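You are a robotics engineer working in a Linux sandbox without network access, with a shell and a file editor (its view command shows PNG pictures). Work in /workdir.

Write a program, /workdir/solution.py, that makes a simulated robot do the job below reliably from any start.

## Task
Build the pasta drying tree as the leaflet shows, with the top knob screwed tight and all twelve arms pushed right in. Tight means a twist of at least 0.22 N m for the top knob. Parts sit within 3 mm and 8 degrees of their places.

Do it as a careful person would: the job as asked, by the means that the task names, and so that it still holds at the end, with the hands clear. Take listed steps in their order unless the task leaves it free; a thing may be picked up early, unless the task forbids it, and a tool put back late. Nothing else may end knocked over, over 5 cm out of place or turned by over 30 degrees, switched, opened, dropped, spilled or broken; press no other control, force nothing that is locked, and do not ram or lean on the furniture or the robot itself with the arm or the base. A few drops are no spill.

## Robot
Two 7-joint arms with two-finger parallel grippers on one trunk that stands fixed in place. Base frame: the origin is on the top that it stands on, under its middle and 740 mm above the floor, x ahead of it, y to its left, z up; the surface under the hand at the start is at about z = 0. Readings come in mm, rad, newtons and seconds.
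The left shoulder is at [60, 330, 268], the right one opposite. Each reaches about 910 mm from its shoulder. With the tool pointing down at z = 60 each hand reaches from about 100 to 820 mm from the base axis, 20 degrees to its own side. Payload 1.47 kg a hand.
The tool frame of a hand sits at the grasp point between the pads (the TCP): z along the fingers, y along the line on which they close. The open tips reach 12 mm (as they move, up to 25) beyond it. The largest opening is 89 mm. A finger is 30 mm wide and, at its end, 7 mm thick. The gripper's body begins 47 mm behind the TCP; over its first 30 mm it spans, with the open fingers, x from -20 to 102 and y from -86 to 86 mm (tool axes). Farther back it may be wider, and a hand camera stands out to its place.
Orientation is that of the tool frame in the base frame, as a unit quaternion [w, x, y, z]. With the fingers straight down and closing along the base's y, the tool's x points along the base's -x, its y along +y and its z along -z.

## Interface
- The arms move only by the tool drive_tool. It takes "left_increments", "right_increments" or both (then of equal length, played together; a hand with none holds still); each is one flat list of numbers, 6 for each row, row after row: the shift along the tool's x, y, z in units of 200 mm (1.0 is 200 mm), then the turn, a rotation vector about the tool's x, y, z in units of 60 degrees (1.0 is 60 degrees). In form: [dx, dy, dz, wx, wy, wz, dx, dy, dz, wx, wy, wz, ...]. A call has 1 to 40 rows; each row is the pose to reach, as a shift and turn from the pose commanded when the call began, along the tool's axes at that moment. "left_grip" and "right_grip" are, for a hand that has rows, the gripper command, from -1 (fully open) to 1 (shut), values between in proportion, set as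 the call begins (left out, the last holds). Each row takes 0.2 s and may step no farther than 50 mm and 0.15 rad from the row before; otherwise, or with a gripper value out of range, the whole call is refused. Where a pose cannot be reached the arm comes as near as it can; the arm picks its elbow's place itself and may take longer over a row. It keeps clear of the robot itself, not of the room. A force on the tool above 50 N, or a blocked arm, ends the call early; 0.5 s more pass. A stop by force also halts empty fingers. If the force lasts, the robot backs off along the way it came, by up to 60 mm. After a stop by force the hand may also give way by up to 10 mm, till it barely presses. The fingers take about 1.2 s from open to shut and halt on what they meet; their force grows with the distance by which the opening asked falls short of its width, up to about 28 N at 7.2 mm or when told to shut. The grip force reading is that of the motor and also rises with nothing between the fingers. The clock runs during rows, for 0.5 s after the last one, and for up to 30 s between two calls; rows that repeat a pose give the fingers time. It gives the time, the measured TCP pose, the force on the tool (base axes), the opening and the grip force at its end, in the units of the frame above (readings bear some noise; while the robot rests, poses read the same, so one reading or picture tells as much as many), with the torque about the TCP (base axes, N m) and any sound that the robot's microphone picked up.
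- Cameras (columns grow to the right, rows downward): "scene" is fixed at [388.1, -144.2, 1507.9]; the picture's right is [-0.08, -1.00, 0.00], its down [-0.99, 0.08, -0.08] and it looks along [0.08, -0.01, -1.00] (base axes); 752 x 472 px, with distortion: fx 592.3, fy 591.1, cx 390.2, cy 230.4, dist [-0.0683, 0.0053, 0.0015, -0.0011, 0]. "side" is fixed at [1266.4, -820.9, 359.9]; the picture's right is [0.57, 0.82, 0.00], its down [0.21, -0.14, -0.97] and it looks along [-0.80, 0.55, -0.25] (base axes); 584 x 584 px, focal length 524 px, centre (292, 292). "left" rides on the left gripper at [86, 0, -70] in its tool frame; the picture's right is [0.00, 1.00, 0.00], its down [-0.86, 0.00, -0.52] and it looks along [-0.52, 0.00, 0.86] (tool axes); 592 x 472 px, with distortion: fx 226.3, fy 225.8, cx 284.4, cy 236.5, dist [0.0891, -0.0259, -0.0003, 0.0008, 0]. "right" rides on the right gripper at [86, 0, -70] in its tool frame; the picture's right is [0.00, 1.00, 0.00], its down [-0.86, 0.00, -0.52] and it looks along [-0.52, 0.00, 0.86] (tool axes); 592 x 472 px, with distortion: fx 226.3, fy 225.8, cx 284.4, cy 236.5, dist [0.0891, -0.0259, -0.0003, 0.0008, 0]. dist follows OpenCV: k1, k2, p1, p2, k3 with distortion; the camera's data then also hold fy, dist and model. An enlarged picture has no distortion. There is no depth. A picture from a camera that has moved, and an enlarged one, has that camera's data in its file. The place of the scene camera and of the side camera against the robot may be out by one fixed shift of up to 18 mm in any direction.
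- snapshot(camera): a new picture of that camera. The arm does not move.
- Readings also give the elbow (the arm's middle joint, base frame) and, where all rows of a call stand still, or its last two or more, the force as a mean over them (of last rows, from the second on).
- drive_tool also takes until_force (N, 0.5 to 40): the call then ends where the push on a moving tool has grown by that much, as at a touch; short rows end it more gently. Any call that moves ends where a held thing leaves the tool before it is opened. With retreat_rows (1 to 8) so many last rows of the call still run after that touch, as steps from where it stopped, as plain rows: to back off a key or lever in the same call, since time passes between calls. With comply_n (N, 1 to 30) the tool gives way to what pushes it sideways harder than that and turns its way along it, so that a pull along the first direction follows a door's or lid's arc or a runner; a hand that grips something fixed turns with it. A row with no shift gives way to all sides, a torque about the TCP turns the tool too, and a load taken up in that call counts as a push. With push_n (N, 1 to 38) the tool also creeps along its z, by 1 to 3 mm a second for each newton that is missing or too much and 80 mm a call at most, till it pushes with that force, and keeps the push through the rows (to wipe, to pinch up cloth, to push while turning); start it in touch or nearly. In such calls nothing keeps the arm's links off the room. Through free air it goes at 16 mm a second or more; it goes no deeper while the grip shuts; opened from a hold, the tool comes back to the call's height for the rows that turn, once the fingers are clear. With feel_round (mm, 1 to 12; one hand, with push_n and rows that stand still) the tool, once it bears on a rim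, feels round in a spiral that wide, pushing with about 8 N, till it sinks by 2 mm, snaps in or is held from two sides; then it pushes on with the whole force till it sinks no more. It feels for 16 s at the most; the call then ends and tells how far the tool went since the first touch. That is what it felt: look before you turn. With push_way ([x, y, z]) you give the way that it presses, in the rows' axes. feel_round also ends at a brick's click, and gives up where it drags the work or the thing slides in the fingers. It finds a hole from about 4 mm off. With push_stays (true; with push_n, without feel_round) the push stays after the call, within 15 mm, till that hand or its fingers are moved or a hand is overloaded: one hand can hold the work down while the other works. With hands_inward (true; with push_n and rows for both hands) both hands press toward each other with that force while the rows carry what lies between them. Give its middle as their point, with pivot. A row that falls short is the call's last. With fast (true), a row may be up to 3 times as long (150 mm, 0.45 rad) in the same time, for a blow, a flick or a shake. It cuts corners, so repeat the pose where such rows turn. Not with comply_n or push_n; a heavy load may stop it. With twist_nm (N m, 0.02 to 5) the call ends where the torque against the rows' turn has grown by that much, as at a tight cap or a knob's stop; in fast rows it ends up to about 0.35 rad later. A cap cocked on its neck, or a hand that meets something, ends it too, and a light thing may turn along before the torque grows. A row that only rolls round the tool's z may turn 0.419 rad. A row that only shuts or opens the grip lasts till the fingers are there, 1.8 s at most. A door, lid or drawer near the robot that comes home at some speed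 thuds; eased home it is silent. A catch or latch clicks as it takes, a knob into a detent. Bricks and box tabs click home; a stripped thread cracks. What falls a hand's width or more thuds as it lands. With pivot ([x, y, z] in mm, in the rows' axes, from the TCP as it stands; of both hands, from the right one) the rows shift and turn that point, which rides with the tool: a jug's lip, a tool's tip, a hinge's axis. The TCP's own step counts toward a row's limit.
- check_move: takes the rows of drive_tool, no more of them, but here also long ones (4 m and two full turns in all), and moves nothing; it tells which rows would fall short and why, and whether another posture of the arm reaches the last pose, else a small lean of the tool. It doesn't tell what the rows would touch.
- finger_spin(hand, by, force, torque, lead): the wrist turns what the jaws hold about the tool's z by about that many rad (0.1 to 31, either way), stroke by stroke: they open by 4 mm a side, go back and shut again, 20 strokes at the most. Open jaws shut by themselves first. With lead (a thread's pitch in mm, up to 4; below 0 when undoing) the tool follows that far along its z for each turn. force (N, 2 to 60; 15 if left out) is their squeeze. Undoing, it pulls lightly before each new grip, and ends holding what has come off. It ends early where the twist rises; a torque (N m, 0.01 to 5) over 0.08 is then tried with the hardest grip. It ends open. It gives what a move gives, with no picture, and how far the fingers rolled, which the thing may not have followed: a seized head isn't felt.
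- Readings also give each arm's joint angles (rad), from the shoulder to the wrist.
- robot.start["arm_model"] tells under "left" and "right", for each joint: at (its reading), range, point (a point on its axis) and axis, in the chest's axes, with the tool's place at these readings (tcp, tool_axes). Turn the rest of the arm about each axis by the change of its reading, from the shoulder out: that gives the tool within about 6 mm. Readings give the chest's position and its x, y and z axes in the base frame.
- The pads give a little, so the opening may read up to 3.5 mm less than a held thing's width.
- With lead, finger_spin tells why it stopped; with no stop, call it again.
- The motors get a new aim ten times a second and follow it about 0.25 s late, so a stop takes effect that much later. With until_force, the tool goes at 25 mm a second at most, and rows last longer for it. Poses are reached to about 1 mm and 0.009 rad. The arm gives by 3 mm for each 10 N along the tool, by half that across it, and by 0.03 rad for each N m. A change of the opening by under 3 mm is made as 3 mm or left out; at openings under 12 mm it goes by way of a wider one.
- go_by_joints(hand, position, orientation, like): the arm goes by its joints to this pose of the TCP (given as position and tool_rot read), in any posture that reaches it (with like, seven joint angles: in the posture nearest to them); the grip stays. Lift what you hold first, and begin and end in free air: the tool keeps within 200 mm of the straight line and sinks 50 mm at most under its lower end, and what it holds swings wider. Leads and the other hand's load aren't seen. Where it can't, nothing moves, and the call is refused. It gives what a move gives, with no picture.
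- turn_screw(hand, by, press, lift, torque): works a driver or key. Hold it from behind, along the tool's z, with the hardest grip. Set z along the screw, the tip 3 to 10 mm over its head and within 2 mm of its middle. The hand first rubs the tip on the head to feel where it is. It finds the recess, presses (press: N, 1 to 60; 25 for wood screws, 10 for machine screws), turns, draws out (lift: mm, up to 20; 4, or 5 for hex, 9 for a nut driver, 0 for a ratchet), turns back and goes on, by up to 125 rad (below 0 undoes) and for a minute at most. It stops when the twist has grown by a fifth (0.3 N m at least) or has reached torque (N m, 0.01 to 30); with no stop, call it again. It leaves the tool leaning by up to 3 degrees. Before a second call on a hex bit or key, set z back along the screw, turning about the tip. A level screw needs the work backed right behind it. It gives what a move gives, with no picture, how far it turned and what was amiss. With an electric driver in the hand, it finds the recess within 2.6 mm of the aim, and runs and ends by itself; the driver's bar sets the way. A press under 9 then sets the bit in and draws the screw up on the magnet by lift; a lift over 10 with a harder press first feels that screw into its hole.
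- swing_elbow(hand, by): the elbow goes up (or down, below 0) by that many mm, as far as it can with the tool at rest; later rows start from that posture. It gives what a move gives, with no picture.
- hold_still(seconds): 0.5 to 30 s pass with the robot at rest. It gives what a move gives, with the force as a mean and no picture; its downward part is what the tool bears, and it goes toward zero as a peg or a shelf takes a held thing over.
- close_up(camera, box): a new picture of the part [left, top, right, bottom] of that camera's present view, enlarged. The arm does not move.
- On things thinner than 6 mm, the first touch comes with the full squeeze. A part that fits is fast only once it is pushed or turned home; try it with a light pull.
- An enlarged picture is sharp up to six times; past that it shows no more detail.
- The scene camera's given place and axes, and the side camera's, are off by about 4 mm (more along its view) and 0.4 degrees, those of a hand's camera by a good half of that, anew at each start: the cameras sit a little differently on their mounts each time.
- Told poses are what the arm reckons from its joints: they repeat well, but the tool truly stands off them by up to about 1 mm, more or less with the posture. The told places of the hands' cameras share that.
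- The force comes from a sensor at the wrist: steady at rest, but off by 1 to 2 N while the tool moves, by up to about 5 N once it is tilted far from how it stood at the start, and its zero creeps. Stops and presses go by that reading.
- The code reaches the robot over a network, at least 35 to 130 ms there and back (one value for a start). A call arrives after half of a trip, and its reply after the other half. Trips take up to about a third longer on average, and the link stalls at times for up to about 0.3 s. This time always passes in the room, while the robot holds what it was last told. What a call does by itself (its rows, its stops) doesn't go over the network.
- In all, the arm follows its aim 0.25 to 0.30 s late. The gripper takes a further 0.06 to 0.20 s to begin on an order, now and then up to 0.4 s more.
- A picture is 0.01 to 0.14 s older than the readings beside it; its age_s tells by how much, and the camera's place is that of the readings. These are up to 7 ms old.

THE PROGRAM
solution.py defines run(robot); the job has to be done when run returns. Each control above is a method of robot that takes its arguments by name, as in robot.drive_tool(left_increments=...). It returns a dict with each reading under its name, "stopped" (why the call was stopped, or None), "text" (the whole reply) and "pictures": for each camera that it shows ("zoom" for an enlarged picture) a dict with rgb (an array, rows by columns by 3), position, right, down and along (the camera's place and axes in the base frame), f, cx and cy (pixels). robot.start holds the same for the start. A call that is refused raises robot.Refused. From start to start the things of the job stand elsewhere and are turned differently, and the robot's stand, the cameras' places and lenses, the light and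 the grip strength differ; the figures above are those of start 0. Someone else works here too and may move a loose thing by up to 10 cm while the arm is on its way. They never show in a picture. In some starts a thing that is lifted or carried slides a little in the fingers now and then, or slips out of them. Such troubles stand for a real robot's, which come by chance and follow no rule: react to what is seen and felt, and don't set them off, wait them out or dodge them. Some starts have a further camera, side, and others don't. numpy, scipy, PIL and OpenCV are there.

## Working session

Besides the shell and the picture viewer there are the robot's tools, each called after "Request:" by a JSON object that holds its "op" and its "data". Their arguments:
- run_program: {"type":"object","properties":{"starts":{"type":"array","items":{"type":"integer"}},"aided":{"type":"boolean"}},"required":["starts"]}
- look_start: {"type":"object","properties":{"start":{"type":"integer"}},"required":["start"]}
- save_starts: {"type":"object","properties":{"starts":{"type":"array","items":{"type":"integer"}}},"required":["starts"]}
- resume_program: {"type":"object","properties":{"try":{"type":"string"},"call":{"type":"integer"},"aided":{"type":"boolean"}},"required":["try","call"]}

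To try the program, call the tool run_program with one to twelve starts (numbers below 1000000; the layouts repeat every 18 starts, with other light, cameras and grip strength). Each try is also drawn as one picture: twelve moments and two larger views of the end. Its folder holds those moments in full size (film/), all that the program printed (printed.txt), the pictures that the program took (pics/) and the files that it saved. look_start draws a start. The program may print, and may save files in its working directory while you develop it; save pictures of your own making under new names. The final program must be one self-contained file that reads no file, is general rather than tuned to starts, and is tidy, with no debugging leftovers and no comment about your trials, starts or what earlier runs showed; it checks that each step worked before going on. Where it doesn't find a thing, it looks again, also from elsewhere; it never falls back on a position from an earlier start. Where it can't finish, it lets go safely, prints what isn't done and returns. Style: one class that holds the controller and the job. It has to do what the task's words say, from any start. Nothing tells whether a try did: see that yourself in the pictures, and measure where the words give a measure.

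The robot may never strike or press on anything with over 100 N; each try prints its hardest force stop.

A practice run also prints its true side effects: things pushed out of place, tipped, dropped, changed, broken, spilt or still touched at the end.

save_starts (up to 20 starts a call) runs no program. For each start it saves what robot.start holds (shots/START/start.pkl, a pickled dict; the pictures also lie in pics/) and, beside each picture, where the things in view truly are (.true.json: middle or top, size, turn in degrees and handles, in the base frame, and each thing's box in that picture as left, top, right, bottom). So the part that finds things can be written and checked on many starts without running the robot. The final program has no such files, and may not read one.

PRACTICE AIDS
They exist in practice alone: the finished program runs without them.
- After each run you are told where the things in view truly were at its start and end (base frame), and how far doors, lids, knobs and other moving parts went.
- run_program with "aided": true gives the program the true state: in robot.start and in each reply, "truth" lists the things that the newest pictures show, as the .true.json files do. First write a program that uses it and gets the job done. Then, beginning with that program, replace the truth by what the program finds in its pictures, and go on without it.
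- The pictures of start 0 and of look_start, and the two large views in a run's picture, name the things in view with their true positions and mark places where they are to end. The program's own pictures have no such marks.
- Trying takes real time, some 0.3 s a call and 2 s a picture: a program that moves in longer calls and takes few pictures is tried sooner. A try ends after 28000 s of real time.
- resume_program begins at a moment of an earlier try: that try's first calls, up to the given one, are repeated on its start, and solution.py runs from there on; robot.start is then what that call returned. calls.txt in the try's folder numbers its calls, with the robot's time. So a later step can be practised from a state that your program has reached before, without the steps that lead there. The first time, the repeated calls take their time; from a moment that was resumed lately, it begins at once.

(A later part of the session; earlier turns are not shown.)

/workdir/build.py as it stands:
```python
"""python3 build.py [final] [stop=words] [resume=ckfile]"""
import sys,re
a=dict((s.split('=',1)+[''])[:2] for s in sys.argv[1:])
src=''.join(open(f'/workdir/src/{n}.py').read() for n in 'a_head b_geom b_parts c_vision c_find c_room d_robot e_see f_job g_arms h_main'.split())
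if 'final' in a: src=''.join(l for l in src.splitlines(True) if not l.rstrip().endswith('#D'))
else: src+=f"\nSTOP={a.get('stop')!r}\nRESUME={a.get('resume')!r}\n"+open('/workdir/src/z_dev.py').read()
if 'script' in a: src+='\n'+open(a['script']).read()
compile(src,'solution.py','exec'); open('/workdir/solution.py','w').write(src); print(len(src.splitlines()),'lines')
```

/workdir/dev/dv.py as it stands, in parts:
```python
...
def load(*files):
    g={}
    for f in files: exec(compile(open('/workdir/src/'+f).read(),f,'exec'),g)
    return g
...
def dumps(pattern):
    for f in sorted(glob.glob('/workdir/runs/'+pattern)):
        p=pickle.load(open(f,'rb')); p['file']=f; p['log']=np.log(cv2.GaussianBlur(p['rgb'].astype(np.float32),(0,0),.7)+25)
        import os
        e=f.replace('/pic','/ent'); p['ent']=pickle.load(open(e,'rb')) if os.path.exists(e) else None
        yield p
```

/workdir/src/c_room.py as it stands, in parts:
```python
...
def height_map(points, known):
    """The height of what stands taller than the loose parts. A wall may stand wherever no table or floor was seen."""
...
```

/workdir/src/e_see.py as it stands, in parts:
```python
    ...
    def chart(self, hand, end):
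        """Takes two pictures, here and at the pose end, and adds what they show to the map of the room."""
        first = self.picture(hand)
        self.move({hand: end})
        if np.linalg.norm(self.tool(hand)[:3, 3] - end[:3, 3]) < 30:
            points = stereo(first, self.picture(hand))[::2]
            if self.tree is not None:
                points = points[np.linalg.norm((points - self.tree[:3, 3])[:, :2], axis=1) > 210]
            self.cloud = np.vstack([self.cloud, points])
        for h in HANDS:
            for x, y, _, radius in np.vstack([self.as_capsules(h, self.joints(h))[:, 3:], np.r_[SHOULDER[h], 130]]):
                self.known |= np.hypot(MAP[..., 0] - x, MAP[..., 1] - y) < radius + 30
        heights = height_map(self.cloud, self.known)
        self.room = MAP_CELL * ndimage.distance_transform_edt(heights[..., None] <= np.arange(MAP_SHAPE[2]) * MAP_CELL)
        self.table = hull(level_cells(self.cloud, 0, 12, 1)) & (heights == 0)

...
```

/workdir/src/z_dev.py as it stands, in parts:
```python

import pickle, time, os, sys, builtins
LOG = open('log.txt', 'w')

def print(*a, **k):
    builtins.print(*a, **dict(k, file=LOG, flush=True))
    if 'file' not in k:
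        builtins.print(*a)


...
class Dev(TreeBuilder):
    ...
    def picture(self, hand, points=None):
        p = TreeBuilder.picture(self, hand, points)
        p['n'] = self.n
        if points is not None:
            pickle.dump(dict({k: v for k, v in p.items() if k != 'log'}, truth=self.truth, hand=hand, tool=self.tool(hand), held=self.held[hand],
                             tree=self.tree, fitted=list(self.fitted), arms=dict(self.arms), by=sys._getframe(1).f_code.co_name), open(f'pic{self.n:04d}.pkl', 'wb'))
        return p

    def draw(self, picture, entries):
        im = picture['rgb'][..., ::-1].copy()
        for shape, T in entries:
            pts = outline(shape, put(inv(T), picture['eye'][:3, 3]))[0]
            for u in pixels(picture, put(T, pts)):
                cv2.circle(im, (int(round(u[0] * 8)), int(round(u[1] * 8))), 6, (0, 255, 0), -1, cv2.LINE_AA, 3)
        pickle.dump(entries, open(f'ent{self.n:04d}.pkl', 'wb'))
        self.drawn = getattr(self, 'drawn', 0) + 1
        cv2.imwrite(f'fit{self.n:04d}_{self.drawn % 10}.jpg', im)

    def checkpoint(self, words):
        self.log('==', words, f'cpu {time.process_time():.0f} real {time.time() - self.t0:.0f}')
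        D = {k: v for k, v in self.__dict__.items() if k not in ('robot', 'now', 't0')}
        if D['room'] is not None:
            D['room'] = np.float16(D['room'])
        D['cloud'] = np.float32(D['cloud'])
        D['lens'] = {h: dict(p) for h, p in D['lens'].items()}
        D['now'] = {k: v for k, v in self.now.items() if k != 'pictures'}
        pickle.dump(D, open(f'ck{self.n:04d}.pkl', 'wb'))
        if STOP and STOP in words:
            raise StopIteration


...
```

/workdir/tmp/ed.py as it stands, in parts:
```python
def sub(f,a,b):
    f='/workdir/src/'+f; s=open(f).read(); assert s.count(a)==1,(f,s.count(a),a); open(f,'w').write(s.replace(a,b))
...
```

```bash
cd /workdir; cat src/g_arms.py; cat dev/dv.py tmp/ed.py tmp/lg.sh tmp/room.py; nproc; free -g; df -h /workdir | tail -1
```

```text
    # ----- the arms

    def rack_arm(self, hand, user):
        """Lays the held arm into an empty place of a rack, from where the hand named user can take it."""
        def effort(T):
            return min([cost for cost, _ in self.rate_grips(user, ('arm', T, 0), self.grips('arm', T))], default=np.inf)

        slots = sorted(self.slots, key=effort)
        slots = [T for T in slots if effort(T) < np.inf and effort(T) < effort(slots[0]) + 3]
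        if not slots:
            self.set_down(hand, self.handy_places(user, 'arm'))
            return
        place = self.set_down(hand, slots + [T @ END_FOR_END for T in slots])
        self.slots = [T for T in self.slots if np.linalg.norm(middle('arm', T) - middle('arm', place)) > 10]

    def fetch_arm(self, hand):
        """Takes an arm out of a rack. One that lies elsewhere or too far away is first brought to a rack."""
        def farness(part):
            return np.subtract(*(np.linalg.norm(middle(*part[:2]) - SHOULDER[h]) for h in (hand, OTHER[hand])))

        for _ in range(4):
            share = sum(hole not in self.arms or hole + 6 not in self.arms for hole in range(6))
            options = []
            for rank, part in enumerate(sorted((part for part in self.loose if part[0] == 'arm'), key=farness)):
                for taker in (h for h in HANDS if not self.held[h] and (rank < share or not options)):
                    direct = taker == hand and racked(part[1])
                    toil = rank / 4 + 12 * (not direct) + 8 * (taker != hand) + 20 * max(0, .8 - part[2])
                    if toil < min([option[0] for option in options], default=np.inf):
                        rated = self.rate_grips(taker, part, self.grips(*part[:2], not racked(part[1])))
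                        options += [(cost + toil, taker, part, grip) for cost, grip in rated[:1]]
            if not options:
                raise RuntimeError(f'there is no arm for the {hand} hand')
            _, taker, guess, grip = min(options, key=lambda option: option[0])
            self.log('fetch_arm', hand, taker, middle(*guess[:2]), [round(o[0], 1) for o in options])  #D
            part = self.hover(taker, guess, grip)
            if racked(part[1]) == racked(guess[1]):
                self.take(taker, part, self.grips(*part[:2], not racked(part[1])))
                if racked(part[1]):
                    self.slots.append(level(middle(*part[:2]) * (1, 1, 0) + 22 * UP, part[1][:3, 2] * (1, 1, 0)) @ shift(z=-75))
                    if taker == hand:
                        return
                self.rack_arm(taker, hand)
        raise RuntimeError(f'the {hand} hand did not get an arm')

    def plan_pair(self, tree, hole, angle=0., samples=90):
        """The cost and the postures for both hands to fill a pair of holes, or to turn the tree by its arms."""
        rims = [put(tree, rim(158, False, 12)[0] + z * UP) for z in (223, 271)[:2 - hole % 2]]
        things = np.vstack([capsule(name, tree @ SEATS[name]) for name in SEATS]
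                           + [np.c_[ring, np.roll(ring, 1, 0), np.full(12, 8)] for ring in rims])
        stages = [(70, 45, 0), (0, HOME, 0)] + ([(0, HOME, angle / 2), (0, HOME, angle)] if angle else [(0, 105, 0)])
        found = []
        for hand, end in pair(hole).items():
            poses = [tree @ turn(z=spin) @ hole_frame(end) @ shift(0, up, out) @ ARM_GRIP for up, out, spin in stages]
            cost, ways = self.distinct(hand, *self.postures(hand, poses, things, samples=samples, width=24), 14, .02)
            if not len(cost):
                return np.inf, None
            centres, radii = (part[..., 7:len(ARM_BALLS), :] for part in np.split(
                np.array([[self.as_capsules(hand, q)[:, 3:] for q in way] for way in ways]), [3], axis=3))
            found.append((cost, ways, centres, radii[0, 0, :, 0]))
        (cost_l, ways_l, centres_l, radii_l), (cost_r, ways_r, centres_r, radii_r) = found
        apart = np.linalg.norm(centres_l[:, None, :, :, None] - centres_r[None, :, :, None], axis=-1)
        gap = (apart - radii_l[:, None] - radii_r).min((2, 3, 4))
        cost = np.where(gap > 25, np.maximum(cost_l[:, None], cost_r) + (np.maximum(0, 60 - gap) / 18) ** 2, np.inf)
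        i, j = np.unravel_index(np.argmin(cost), cost.shape)
        return cost[i, j], {'left': ways_l[i], 'right': ways_r[j]}

    def facing_costs(self, site):
        """The cost of filling a pair of holes at a site, for each of the facings."""
        return np.array([self.plan_pair(shift(*site) @ turn(z=facing), 0, samples=45)[0] for facing in FACINGS])

    def open_holes(self):
        """The holes of the pairs that are not done: those of the lower hub as long as it has any."""
        holes = [hole for hole in range(12) if not all(self.arms.get(end) for end in pair(hole).values())]
        return [hole for hole in holes if hole % 2] or holes

    def choose_pair(self):
        """The right hand's hole of the pair to be filled next. Turns the tree if no pair is handy."""
        if self.ease is None:
            self.ease = np.minimum(self.facing_costs(self.tree[:3, 3]), 50)
            self.log('ease', self.ease.round(1))  #D

        def ease(hole, angle=0.):
            return np.interp(wrap(bearing(self.tree[:3, 0]) + angle + hole * 30 * DEG), FACINGS, self.ease, 50, 50)

        for _ in range(3):
            holes = [hole for hole in self.open_holes()
                     if not any(self.held[hand] and end in self.arms for hand, end in pair(hole).items())]
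            begun = [hole for hole in holes if any(end in self.arms for end in pair(hole).values())]
            best = min(begun or holes, key=ease)
            done = [hole for hole in range(12) if all(self.arms.get(end) for end in pair(hole).values())]
            handles = [hole for hole in done if hole % 2 == 0] or done
            if ease(best) < self.ease.min() + 2.5 or any(self.held.values()):
                break
            later = [hole for hole in range(12) if hole not in done]
            options = sorted((max(ease(hole), ease(hole, angle)) + min(ease(h, angle) for h in begun or holes) + abs(angle)
                              - sum(ease(h, angle) < self.ease.min() + 2.5 for h in later), hole, angle)
                             for hole in handles for angle in np.r_[-90:-5:10, 10:95:10] * DEG
                             if min(ease(h, angle) for h in begun or holes) < ease(best) - 1)
            option = next((option for option in options[:8] if self.plan_pair(self.tree, *option[1:])[0] < ease(best) + 3), None)
            if option is None:
                break
            self.turn_tree(*option[1:])
        self.log('pair', best, round(np.degrees(wrap(bearing(self.tree[:3, 0]) + best * 30 * DEG))), ease(best))  #D
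        return best

    def face_pair(self, hole, angle=0.):
        """Brings the hands to two opposite holes, and returns these holes' frames as each hand's camera shows them."""
        cost, ways = self.plan_pair(self.tree, hole, angle)
        self.log('face', hole, np.degrees(angle), cost)  #D
        if cost == np.inf or not any(self.enter(hand, ways[hand]) and self.travel(OTHER[hand], ways[OTHER[hand]][0])
                                     for hand in HANDS):
            raise RuntimeError('the hands found no way to the tree')
        empty = [hand for hand in HANDS if not self.held[hand]]
        if empty:
            self.grip(empty, 34)
        self.move({hand: self.tree @ hole_frame(end) @ (shift(z=45) if self.held[hand] else shift(0, 45, 25)) @ ARM_GRIP
                   for hand, end in pair(hole).items()}, 15)
        hub = shift(z=hole_frame(hole)[2, 3])
        holes = range(hole % 2, 12, 2)
        shapes = [(self.stack(hub[2, 3] - 20, [h for h in holes if h not in self.arms]), inv(hub))]
        shapes += [(SHAPES['arm'], inv(hub) @ hole_frame(h) @ shift(z=HOME)) for h in holes if h in self.arms]
        trees = {}
        for hand, end in pair(hole).items():
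            points = put(self.tree @ hub, np.vstack([rim(36, False, 8)[0] + z * UP for z in (-16, 16)]))
            picture = self.check_hold(hand, points) if self.held[hand] else self.picture(
                hand, np.vstack([points, put(self.tree @ hole_frame(end), 170 * UP)]))
            trees[hand] = self.locate(hand, picture, shapes, self.tree @ hub, [4, 4, .5, .01, .01, .05]) @ inv(hub)
        self.tree = trees['left'] @ nudge(offset(inv(trees['left']) @ trees['right']) / 2)
        self.tree[2, 3] = 0
        frames = {hand: trees[hand] @ hole_frame(end) for hand, end in pair(hole).items()}
        if empty:
            self.move({hand: frames[hand] @ shift(0, 25, HOME) @ ARM_GRIP for hand in empty})
            self.move({hand: frames[hand] @ shift(z=HOME) @ ARM_GRIP for hand in empty}, 5, until_force=4)
            self.tare(empty)
            self.grip(empty, 0, 1)
        return frames

    def turn_tree(self, hole, angle):
        """Turns the tree where it stands, by two opposite arms."""
        self.face_pair(hole, angle)
        before = {hand: self.tool(hand) for hand in HANDS}
        if all(abs(self.opening(hand) - 12) < 3.5 for hand in HANDS):
            turns = [self.tree @ turn(z=a) @ inv(self.tree) for a in np.linspace(0, angle, int(abs(angle) / .04) + 2)[1:]]
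            self.drive({hand: [T @ before[hand] for T in turns + turns[-1:]] for hand in HANDS}, until_force=12)
        turned = np.mean([offset(self.tool(hand) @ inv(before[hand]))[5] for hand in HANDS])
        self.tree = self.tree @ turn(z=turned)
        self.log('turned', np.degrees([angle, turned]), self.force('left'), self.force('right'))  #D
        self.grip(HANDS, 34, 1)
        self.rise(HANDS, 75, 15)
        if abs(turned) < abs(angle) / 2:
            raise RuntimeError('the tree does not turn')

    def fit_pair(self):
        """Fills two opposite holes at once, so that the two pushes cancel and the tree stays standing."""
        missing = 12 - len(self.arms) - sum(map(bool, self.held.values()))
        if not self.search({'arm': missing}, 1):
            self.search({'arm': min(missing, 2)}, 8)
        hole = self.choose_pair()
        for hand, end in pair(hole).items():
            if end not in self.arms and not self.held[hand]:
                self.fetch_arm(hand)
        frames = self.face_pair(hole)
        new = [hand for hand in HANDS if self.held[hand]]
        holds = {hand: self.held[hand][1] if hand in new else inv(self.tool(hand)) @ frames[hand] @ shift(z=HOME) for hand in HANDS}
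        for hand in new:
            frames[hand] = shift(z=(0, 0, 1.2, -1.2, 2, -2)[self.setbacks % 6]) @ frames[hand]
        if new:
            self.move({hand: frames[hand] @ shift(z=33) @ inv(holds[hand]) for hand in new}, 6)
            self.tare(new)
        self.press(frames, holds, 24, 2 * HOME - 8)
        pulls = self.press(frames, holds, -3)[1]
        for (hand, end), pull in zip(pair(hole).items(), pulls):
            if hand in new and pull < -1.6:
                self.held[hand], self.arms[end] = None, False
        missed = [hand for hand in HANDS if self.held[hand]]
        if len(missed) < 2:
            self.grip([hand for hand in HANDS if hand not in missed], 34, 1)
        if missed:
            self.move({hand: frames[hand] @ shift(z=48) @ inv(holds[hand]) for hand in missed}, 6)
            self.rise(HANDS, 75, 15)
            raise RuntimeError('an arm did not go into its hole')
        self.move({hand: frames[hand] @ shift(z=32) @ END_PUSH for hand in HANDS}, 15, 0)
        self.grip(HANDS, 0)
        self.tare(HANDS)
        holds = dict.fromkeys(HANDS, inv(END_PUSH))
        radii, pushes = self.press(frames, holds, 32 + 4 * min(self.setbacks, 2), 2 * HOME - 8)
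        self.press(frames, holds, 0)
        self.move({hand: frames[hand] @ shift(0, 5, 40) @ END_PUSH for hand in HANDS}, 10, 0)
        self.rise(HANDS, 70)
        self.log('pressed', radii, radii.sum(), pushes)  #D
        if radii.sum() > 2 * HOME + 4 or pushes.min() < 28:
            raise RuntimeError('two arms are not right in')
        self.arms.update(dict.fromkeys(pair(hole).values(), True))
"""offline helpers"""
import sys,pickle,glob,json,time
import numpy as np, cv2
np.set_printoptions(precision=2,suppress=True,linewidth=220)
def load(*files):
    g={}
    for f in files: exec(compile(open('/workdir/src/'+f).read(),f,'exec'),g)
    return g
def truth(s):
    T={}
    for f in glob.glob(f'/workdir/shots/{s%18}/pics/*.true.json'):
        for t in json.load(open(f))['things']: T[(t['name'],tuple(t['centre']))]=t
    return list(T.values())
def pictures(g,s,kind=None):
    """survey pictures of run 013 with calibrated mounts"""
    from types import SimpleNamespace as NS
    G=NS(**g); D=pickle.load(open(f'/workdir/runs/013_start{s}/survey.pkl','rb')); out=[]; M={}
    fb=np.array([(x,sd*51,z,9) for x in(-6,6) for sd in(1,-1) for z in range(-22,14,6)]+[(0,sd*y,z,r) for sd in(1,-1) for y,z,r in((58,-32,20),(70,-48,22))],float)
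    for d in D:
        p=d['p']; p['log']=np.log(cv2.GaussianBlur(p['rgb'].astype(np.float32),(0,0),.7)+25); h=d['h']
        if h not in M:
            q=dict(p,eye=G.CAMERA,blockers=np.zeros((0,4))); x,_=G.fit(lambda x:[(G.FINGERS,G.shift(*x),q)],[2,2,2]); M[h]=G.shift(*-x)@G.CAMERA
        u,_,v=np.linalg.svd(np.c_[p['right'],p['down'],p['along']]); p['told']=G.pose(p['position'],u@v)
        p['eye']=d['T']@M[h]; B=[np.c_[G.put(d['T'],fb[:,:3]),fb[:,3]]]
        for k in G.HANDS:
            t=G.ARM_BALLS*[1,1,G.MIRROR[k][0],1,1]
            t=t[t[:,0]<7] if k==h else np.vstack([t,[(7,0,50,-15,30),(7,0,-50,-15,30)]])
            P,R=G.link_frames(k,d['q'][k]); l=t[:,0].astype(int); B.append(np.c_[P[0,l]+np.einsum('kij,kj->ki',R[0,l],t[:,1:4]),t[:,4]])
        B+=[np.linspace(m[[0,1,2,6]],m[3:],n) for m,n in zip(G.MAST,(2,4,14,5))]
        p['blockers']=np.vstack(B); p['kind']=d['kind']; p['h']=h
        if kind in(None,d['kind']): out.append(p)
    return out
def true_parts(g,s):
    from types import SimpleNamespace as NS
    G=NS(**g); out=[]
    for t in truth(s):
        n=t['name']; c=np.array(t['centre']); a=t['yaw']*G.DEG
        if 'arm' in n: u=G.heading(a); out.append(('arm',G.level(c-75*u,u)))
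        elif 'post' in n or 'wand' in n: u=G.heading(a+np.pi/2); out.append((n.split()[1],G.level(c-t['size'][2]/2*u,u)))
        else: out.append(('foot' if 'foot' in n else 'spacer' if 'spacer' in n else n.split()[0],G.shift(c[0],c[1],0)@G.turn(z=a-(30*G.DEG if 'foot' in n else 0))))
    return out
STARTS=[18,19,20,21,22,23,24,25,26,27,28,35]
ALL='a_head.py b_geom.py b_parts.py c_vision.py c_find.py c_room.py'.split()
def builder(ck):
    """an offline builder from a checkpoint"""
    from types import SimpleNamespace as NS
    g={}; src=''.join(open(f'/workdir/src/{n}.py').read() for n in 'a_head b_geom b_parts c_vision c_find c_room d_robot e_see f_job g_arms h_main'.split())
    exec(compile(src,'all','exec'),g)
    D=pickle.load(open(ck,'rb')); b=g['TreeBuilder'](NS(start=D['now'])); b.__dict__.update(D)
    if b.room is not None: b.room=np.float64(b.room)
    b.log=lambda *a: print(*a); b.draw=lambda *a: None
    return b,NS(**g)
def dumps(pattern):
    for f in sorted(glob.glob('/workdir/runs/'+pattern)):
        p=pickle.load(open(f,'rb')); p['file']=f; p['log']=np.log(cv2.GaussianBlur(p['rgb'].astype(np.float32),(0,0),.7)+25)
        import os
        e=f.replace('/pic','/ent'); p['ent']=pickle.load(open(e,'rb')) if os.path.exists(e) else None
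        yield p
def sub(f,a,b):
    f='/workdir/src/'+f; s=open(f).read(); assert s.count(a)==1,(f,s.count(a),a); open(f,'w').write(s.replace(a,b))
def method(f,name,new):
    """replaces a def (method or function) by new text"""
    import re
    f='/workdir/src/'+f; s=open(f).read()
    m=re.search(r'^( *)def '+name+r'\(',s,re.M); assert m,name
    e=re.compile(r'\n\n+(?='+(' {0,%d}'%len(m[1]))+r'\S)').search(s,m.end())
    end=e.start()+1 if e else len(s)
    new=new.strip('\n')
    if new: s=s[:m.start()]+new+'\n'+s[end:]
    else: s=s[:m.start()-1]+s[end:]
    open(f,'w').write(s)
#!/bin/bash
# lg.sh run from to [width]
grep -v '^[0-9]* [0-9]*     -\?[0-9]* \[' /workdir/runs/$1/log.txt | cut -c1-${4:-170} | awk -v a="$2" -v b="$3" '$0~a{p=1} p{print} p&&$0~b&&n++>0{exit}'
"""room.py out ck... : top views of cloud heights, height map, table and arms"""
import sys; sys.path.insert(0,'/workdir/dev')
from dv import *
ims=[]
for ck in sys.argv[2:]:
    b,G=builder(ck); H=G.height_map(b.cloud,b.known); S=3
    im=np.zeros(H.shape+(3,),np.uint8)+40; im[b.table]=(60,90,110); im[b.bare&b.table]=(70,130,160)
    col=cv2.applyColorMap(np.uint8(np.clip(H/700,0,1)*255),cv2.COLORMAP_JET); im[H>0]=col[H>0]; im[H>1000]=(90,0,90)
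    im=cv2.resize(im,None,fx=S,fy=S,interpolation=cv2.INTER_NEAREST)
    def px(p): return (int((p[1]-G.MAP_CORNER[1]+5)/10*S),int((p[0]-G.MAP_CORNER[0]+5)/10*S))
    for p in b.cloud[(b.cloud[:,2]>65)&(b.cloud[:,2]<700)][::8]:
        u=px(p)
        if 0<=u[1]<im.shape[0] and 0<=u[0]<im.shape[1]: im[u[1],u[0]]=255
    for h in G.HANDS:
        for c in b.as_capsules(h,b.joints(h)): cv2.circle(im,px(c[3:]),int(c[6]/10*S),(0,255,0),1)
    for n,T,c in b.loose: cv2.line(im,px(T[:3,3]),px(G.put(T,G.UP*G.length(n))),(0,0,255),4)
    ims.append(im[::-1,::-1])
cv2.imwrite(sys.argv[1],np.hstack(ims))
2
               total        used        free      shared  buff/cache   available
Mem:               3           0           3           0           0           3
Swap:              0           0           0
/dev/vda        252G  4.3G   77G   6% /
```

```bash
cd /workdir; ls runs; ls runs/017_start40/ck*; tail -5 runs/017_start40/log.txt; tail -3 runs/017_start40/calls.txt | cut -c1-200; grep -c . runs/017_start40/calls.txt; for s in 36 37 39 40 41 42 43 44 46; do echo $s $(tail -2 runs/017_start$s/log.txt | cut -c1-100); done
```

```text
002_start12
003_start12
004_start12
005_start12
006_start12
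007_start12
008_start12
009_start12
010_start12
011_start12
012_start12
013_start18
013_start19
013_start20
013_start21
013_start22
013_start23
013_start24
013_start25
013_start26
013_start27
013_start28
013_start35
014_start12
015_start0
015_start12
016_start0
016_start12
017_start36
017_start37
017_start39
017_start40
017_start41
017_start42
017_start43
017_start44
017_start46
018_start40
019_start43
runs/017_start40/ck0000.pkl
runs/017_start40/ck0050.pkl
runs/017_start40/ck0130.pkl
runs/017_start40/ck0151.pkl
runs/017_start40/ck0154.pkl
runs/017_start40/ck0157.pkl
runs/017_start40/ck0161.pkl
runs/017_start40/ck0164.pkl
runs/017_start40/ck0167.pkl
runs/017_start40/ck0191.pkl
runs/017_start40/ck0210.pkl
runs/017_start40/ck0240.pkl
runs/017_start40/ck0259.pkl
runs/017_start40/ck0284.pkl
339 550     0.05 -1.8 320.6
340 552     0.22 -1.78 320.6
341 553     0.36 -1.77 320.6
343 556 == push in 12 arms cpu 67 real 679
343 556 end cpu 67 real 679
341 553.0 s drive_tool
342 554.4 s drive_tool
343 556.1 s drive_tool
343
36 Not done: fit the knob; screw the knob tight; push in 12 arms 765 1043 end cpu 174 real 1383
37 Not done: fit the knob; screw the knob tight; push in 12 arms 376 554 end cpu 48 real 583
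39 Not done: fit the spacer; fit the walnut; fit the knob; screw the knob tight; push in 12 arms 95 147 end cpu 21 real 170
40 343 556 == push in 12 arms cpu 67 real 679 343 556 end cpu 67 real 679
41 Not done: fit the wand; fit the cherry; fit the spacer; fit the walnut; fit the knob; screw the knob 112 159 end cpu 32 real 204
42 Not done: fit the wand; fit the cherry; fit the spacer; fit the walnut; fit the knob; screw the knob 96 145 end cpu 23 real 171
43 Not done: fit the knob; screw the knob tight; push in 12 arms 266 362 end cpu 33 real 494
44 Not done: fit the spacer; fit the walnut; fit the knob; screw the knob tight; push in 12 arms 274 347 end cpu 45 real 411
46 Not done: fit the knob; screw the knob tight; push in 12 arms 294 447 end cpu 65 real 555
```

```bash
cd /workdir; python3 build.py resume=/workdir/runs/017_start40/ck0343.pkl; ls runs/017_start40/ck0343.pkl
```

```text
1795 linesls: cannot access 'runs/017_start40/ck0343.pkl': No such file or directory
```

Request:
{"op": "resume_program", "data": {"try": "017_start40", "call": 343, "aided": true}}

```text
start 40: the program crashed; ended at 556 s after 0 calls; force stops 0; side effects: none; picture: runs/020_start40/film.png
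truly, at the start (base frame, mm): marble foot middle [348.0, -279.0, 22.0], turned 6.0 degrees; beech post middle [437.0, -50.0, 30.0], turned 51.0 degrees; noodle wand middle [417.0, -102.0, 21.0], turned 51.0 degrees; beech spacer middle [211.0, -90.0, 10.0], turned -163.0 degrees; cherry hub middle [500.0, -369.0, 14.0], turned -143.0 degrees; drying arm middle [713.0, -340.0, 22.0], turned 138.0 degrees; drying arm middle [689.0, -367.0, 22.0], turned 138.0 degrees; drying arm middle [665.0, -394.0, 22.0], turned 138.0 degrees; drying arm middle [641.0, -421.0, 22.0], turned 138.0 degrees; drying arm middle [617.0, -448.0, 22.0], turned 138.0 degrees; drying arm middle [593.0, -475.0, 22.0], turned 138.0 degrees; walnut hub middle [610.0, -211.0, 14.0], turned 118.0 degrees; drying arm middle [288.0, 123.0, 22.0], turned 115.0 degrees; drying arm middle [255.0, 108.0, 22.0], turned 115.0 degrees; drying arm middle [221.0, 93.0, 22.0], turned 115.0 degrees; drying arm middle [188.0, 78.0, 22.0], turned 115.0 degrees
truly, at the end (base frame, mm): marble foot middle [348.0, -279.0, 22.0], turned 6.0 degrees; beech post middle [348.0, -279.0, 157.0], turned -114.0 degrees; noodle wand middle [405.0, -304.0, 108.0], turned 73.0 degrees; beech spacer middle [349.0, -279.0, 247.0], turned -97.0 degrees; cherry hub middle [348.0, -279.0, 223.0], turned -175.0 degrees; drying arm middle [713.0, -340.0, 22.0], turned 138.0 degrees; drying arm middle [689.0, -367.0, 22.0], turned 138.0 degrees; drying arm middle [665.0, -394.0, 22.0], turned 138.0 degrees; drying arm middle [641.0, -421.0, 22.0], turned 138.0 degrees; drying arm middle [617.0, -448.0, 22.0], turned 138.0 degrees; drying arm middle [593.0, -475.0, 22.0], turned 138.0 degrees; walnut hub middle [348.0,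 -279.0, 271.0], turned 66.0 degrees; drying arm middle [288.0, 123.0, 22.0], turned 115.0 degrees; drying arm middle [255.0, 108.0, 22.0], turned 115.0 degrees; drying arm middle [221.0, 93.0, 22.0], turned 115.0 degrees; drying arm middle [188.0, 78.0, 22.0], turned 115.0 degrees
Traceback (most recent call last):
  File "solution.py", line 1786, in run
    D = pickle.load(open(RESUME, 'rb'))
                    ~~~~^^^^^^^^^^^^^^
FileNotFoundError: [Errno 2] No such file or directory: '/workdir/runs/017_start40/ck0343.pkl'
```

```bash
cd /workdir; du -sh runs/017_start40 runs/017_start40/pics; ls runs/017_start40 | wc -l; ls -la runs/017_start40 | awk '{print $5,$9}' | tr '\n' ' ' | cut -c1-3000; echo; grep '==' runs/017_start40/log.txt; cat runs/017_start40/printed.txt | tail -12
```

```text
243M	runs/017_start40
105
  4096 . 4096 .. 7752 calls.txt 343017 ck0000.pkl 11242484 ck0050.pkl 14454710 ck0130.pkl 14454845 ck0151.pkl 14454842 ck0154.pkl 14454842 ck0157.pkl 14454843 ck0161.pkl 14454843 ck0164.pkl 14454845 ck0167.pkl 14452444 ck0191.pkl 14452266 ck0210.pkl 14452079 ck0240.pkl 14451897 ck0259.pkl 14451876 ck0284.pkl 399 ent0110.pkl 959 ent0121.pkl 399 ent0130.pkl 323 ent0141.pkl 697 ent0151.pkl 697 ent0154.pkl 697 ent0157.pkl 697 ent0161.pkl 697 ent0164.pkl 697 ent0167.pkl 697 ent0170.pkl 1534 ent0194.pkl 1864 ent0204.pkl 508 ent0217.pkl 891 ent0234.pkl 1534 ent0244.pkl 1977 ent0253.pkl 344 ent0267.pkl 846 ent0280.pkl 4096 film 1800028 film.png 103396 fit0110_1.jpg 94581 fit0121_2.jpg 97929 fit0121_3.jpg 113952 fit0130_4.jpg 74746 fit0141_5.jpg 73947 fit0151_6.jpg 75732 fit0151_7.jpg 71496 fit0154_8.jpg 73513 fit0154_9.jpg 73294 fit0157_0.jpg 75358 fit0157_1.jpg 72597 fit0161_2.jpg 74432 fit0161_3.jpg 73316 fit0164_4.jpg 75210 fit0164_5.jpg 72582 fit0167_6.jpg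 74479 fit0167_7.jpg 73334 fit0170_8.jpg 75145 fit0170_9.jpg 56058 fit0194_0.jpg 92048 fit0204_1.jpg 93432 fit0204_2.jpg 52213 fit0217_3.jpg 91866 fit0234_4.jpg 95073 fit0234_5.jpg 57303 fit0244_6.jpg 93463 fit0253_7.jpg 96447 fit0253_8.jpg 52641 fit0267_9.jpg 91373 fit0280_0.jpg 98575 fit0280_1.jpg 10853 log.txt 852319 pic0015.pkl 852318 pic0020.pkl 852319 pic0025.pkl 852318 pic0030.pkl 852319 pic0035.pkl 852318 pic0041.pkl 852319 pic0050.pkl 852477 pic0059.pkl 852477 pic0066.pkl 852477 pic0073.pkl 852477 pic0079.pkl 852477 pic0085.pkl 852478 pic0093.pkl 852477 pic0098.pkl 852477 pic0105.pkl 852478 pic0110.pkl 852649 pic0121.pkl 852480 pic0130.pkl 852487 pic0141.pkl 852658 pic0151.pkl 852658 pic0154.pkl 852658 pic0157.pkl 852658 pic0161.pkl 852658 pic0164.pkl 852658 pic0167.pkl 852658 pic0170.pkl 852495 pic0194.pkl 852668 pic0204.pkl 852504 pic0217.pkl 852677 pic0234.pkl 852513 pic0244.pkl 852686 pic0253.pkl 852523 pic0267.pkl 852694 pic0280.pkl 4096 pics 360 printed.txt 97204 solution.py 

0 0 == look for the parts cpu 0 real 0
50 72 == stand the foot cpu 32 real 134
50 72 == fit the post cpu 32 real 135
130 204 == fit the wand cpu 61 real 267
151 238 == fit the wand cpu 62 real 293
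154 241 == fit the wand cpu 62 real 298
157 244 == fit the wand cpu 62 real 301
161 249 == fit the wand cpu 62 real 307
164 252 == fit the wand cpu 63 real 311
167 255 == fit the wand cpu 63 real 314
191 288 == fit the cherry cpu 63 real 351
210 320 == fit the spacer cpu 64 real 381
240 366 == fit the walnut cpu 64 real 421
259 396 == fit the knob cpu 65 real 446
284 434 == screw the knob tight cpu 67 real 482
343 556 == push in 12 arms cpu 67 real 679
Could not fit the wand: the tree does not look as it should
Could not fit the wand: the tree does not look as it should
Could not fit the wand: the tree does not look as it should
Could not fit the wand: the tree does not look as it should
Could not fit the wand: the tree does not look as it should
Could not fit the wand: the tree does not look as it should
```

```bash
cd /workdir; python3 - <<'E'
import sys; sys.path.insert(0,'tmp')
from ed import *
import pickle
D=pickle.load(open('runs/017_start40/ck0284.pkl','rb')); print(D['fitted'],D['held'].keys(),[h and h[0] for h in D['held'].values()])
D['held']=dict(left=None,right=None); D['tight']=True; D['n']=343
pickle.dump(D,open('runs/017_start40/ck0343.pkl','wb'))
sub('z_dev.py',"import pickle, time, os, sys, builtins\n","import pickle, time, os, sys, builtins, zipfile\n\n\ndef keep(name, data):\n    with zipfile.ZipFile('dump.zip', 'a') as z:\n        z.writestr(name, data if isinstance(data, bytes) else pickle.dumps(data))\n\n\n")
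sub('z_dev.py',"pickle.dump(dict({k: v for k, v in p.items() if k != 'log'}, truth","keep(f'pic{self.n:04d}.pkl', dict({k: v for k, v in p.items() if k != 'log'}, truth")
sub('z_dev.py',"by=sys._getframe(1).f_code.co_name), open(f'pic{self.n:04d}.pkl', 'wb'))","by=sys._getframe(1).f_code.co_name))")
sub('z_dev.py',"pickle.dump(entries, open(f'ent{self.n:04d}.pkl', 'wb'))\n        self.drawn = getattr(self, 'drawn', 0) + 1\n        cv2.imwrite(f'fit{self.n:04d}_{self.drawn % 10}.jpg', im)",
 "self.drawn = getattr(self, 'drawn', 0) + 1\n        keep(f'ent{self.n:04d}_{self.drawn % 10}.pkl', entries)\n        keep(f'fit{self.n:04d}_{self.drawn % 10}.jpg', cv2.imencode('.jpg', im)[1].tobytes())")
sub('z_dev.py',"""        if D['room'] is not None:
            D['room'] = np.float16(D['room'])
        D['cloud'] = np.float32(D['cloud'])
""","""        D['room'] = None
        D['cloud'] = np.int16(np.clip(D['cloud'], -3000, 3000).round())
""")
sub('z_dev.py',"pickle.dump(D, open(f'ck{self.n:04d}.pkl', 'wb'))","if self.n != getattr(self, 'kept', None):\n            self.kept = self.n\n            keep(f'ck{self.n:04d}.pkl', D)")
sub('z_dev.py',"""        if b.room is not None:
            b.room = np.float64(b.room)
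""","""        b.cloud = np.float64(b.cloud)
        if len(b.cloud):
            b.update_map()
""")
sub('e_see.py',"""        heights = height_map(self.cloud, self.known)
""","""        self.update_map()

    def update_map(self):
        heights = height_map(self.cloud, self.known)
""")
s=open('dev/dv.py').read()
s=s.replace("    if b.room is not None: b.room=np.float64(b.room)\n","    b.cloud=np.float64(b.cloud)\n    if len(b.cloud): b.update_map()\n")
s=s.replace("e=f.replace('/pic','/ent'); p['ent']=pickle.load(open(e,'rb')) if os.path.exists(e) else None","e=sorted(glob.glob(f.replace('/pic','/ent')[:-4]+'*'),key=os.path.getmtime); p['ents']=[pickle.load(open(x,'rb')) for x in e]; p['ent']=p['ents'][-1] if e else None")
open('dev/dv.py','w').write(s)
E
cat > tmp/un.sh <<'E'
#!/bin/bash
# unpack dumps of all runs
cd /workdir/runs; for z in */dump.zip; do [ -f "$z" ] && python3 -c "
import zipfile,sys,os
zipfile.ZipFile('$z').extractall(os.path.dirname('$z')); os.remove('$z')"; done; true
E
chmod +x tmp/un.sh; python3 build.py resume=/workdir/runs/017_start40/ck0343.pkl
```

```text
['post', 'wand', 'cherry', 'spacer', 'walnut', 'knob'] dict_keys(['left', 'right']) [None, 'knob']
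1807 lines
```

Request:
{"op": "resume_program", "data": {"try": "017_start40", "call": 343, "aided": true}}

```text
start 40: the program ran to its end; ended at 964 s after 333 calls; force stops 0; side effects: none; picture: runs/021_start40/film.png
truly, at the start (base frame, mm): marble foot middle [348.0, -279.0, 22.0], turned 6.0 degrees; beech post middle [437.0, -50.0, 30.0], turned 51.0 degrees; noodle wand middle [417.0, -102.0, 21.0], turned 51.0 degrees; beech spacer middle [211.0, -90.0, 10.0], turned -163.0 degrees; cherry hub middle [500.0, -369.0, 14.0], turned -143.0 degrees; drying arm middle [713.0, -340.0, 22.0], turned 138.0 degrees; drying arm middle [689.0, -367.0, 22.0], turned 138.0 degrees; drying arm middle [665.0, -394.0, 22.0], turned 138.0 degrees; drying arm middle [641.0, -421.0, 22.0], turned 138.0 degrees; drying arm middle [617.0, -448.0, 22.0], turned 138.0 degrees; drying arm middle [593.0, -475.0, 22.0], turned 138.0 degrees; walnut hub middle [610.0, -211.0, 14.0], turned 118.0 degrees; drying arm middle [288.0, 123.0, 22.0], turned 115.0 degrees; drying arm middle [255.0, 108.0, 22.0], turned 115.0 degrees; drying arm middle [221.0, 93.0, 22.0], turned 115.0 degrees; drying arm middle [188.0, 78.0, 22.0], turned 115.0 degrees
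truly, at the end (base frame, mm): marble foot middle [352.0, -275.0, 22.0], turned 2.0 degrees; beech post middle [352.0, -275.0, 157.0], turned -118.0 degrees; noodle wand middle [407.0, -305.0, 108.0], turned 77.0 degrees; beech spacer middle [352.0, -276.0, 247.0], turned -99.0 degrees; cherry hub middle [352.0, -275.0, 223.0], turned -178.0 degrees; drying arm middle [714.0, -340.0, 22.0], turned 138.0 degrees; drying arm middle [689.0, -367.0, 22.0], turned 138.0 degrees; drying arm middle [665.0, -394.0, 22.0], turned 138.0 degrees; drying arm middle [641.0, -421.0, 22.0], turned 138.0 degrees; drying arm middle [307.0, -362.0, 217.0], turned -118.0 degrees; drying arm middle [593.0, -475.0, 22.0], turned 138.0 degrees; walnut hub middle [352.0, -275.0, 271.0], turned 62.0 degrees; drying arm middle [287.0, 123.0, 22.0], turned 115.0 degrees; drying arm middle [254.0, 108.0, 22.0], turned 115.0 degrees; drying arm middle [221.0, 92.0, 22.0], turned 115.0 degrees; drying arm middle [421.0, -174.0, 20.0], turned 67.0 degrees
Could not push in 12 arms: the arm is not in the right hand as it should be
Could not push in 12 arms: an arm did not go into its hole
Could not push in 12 arms: two arms are not right in
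Could not push in 12 arms: two arms are not right in
Could not push in 12 arms: two arms are not right in
Could not push in 12 arms: two arms are not right in
Could not push in 12 arms: two arms are not right in
Not done: push in 12 arms
```

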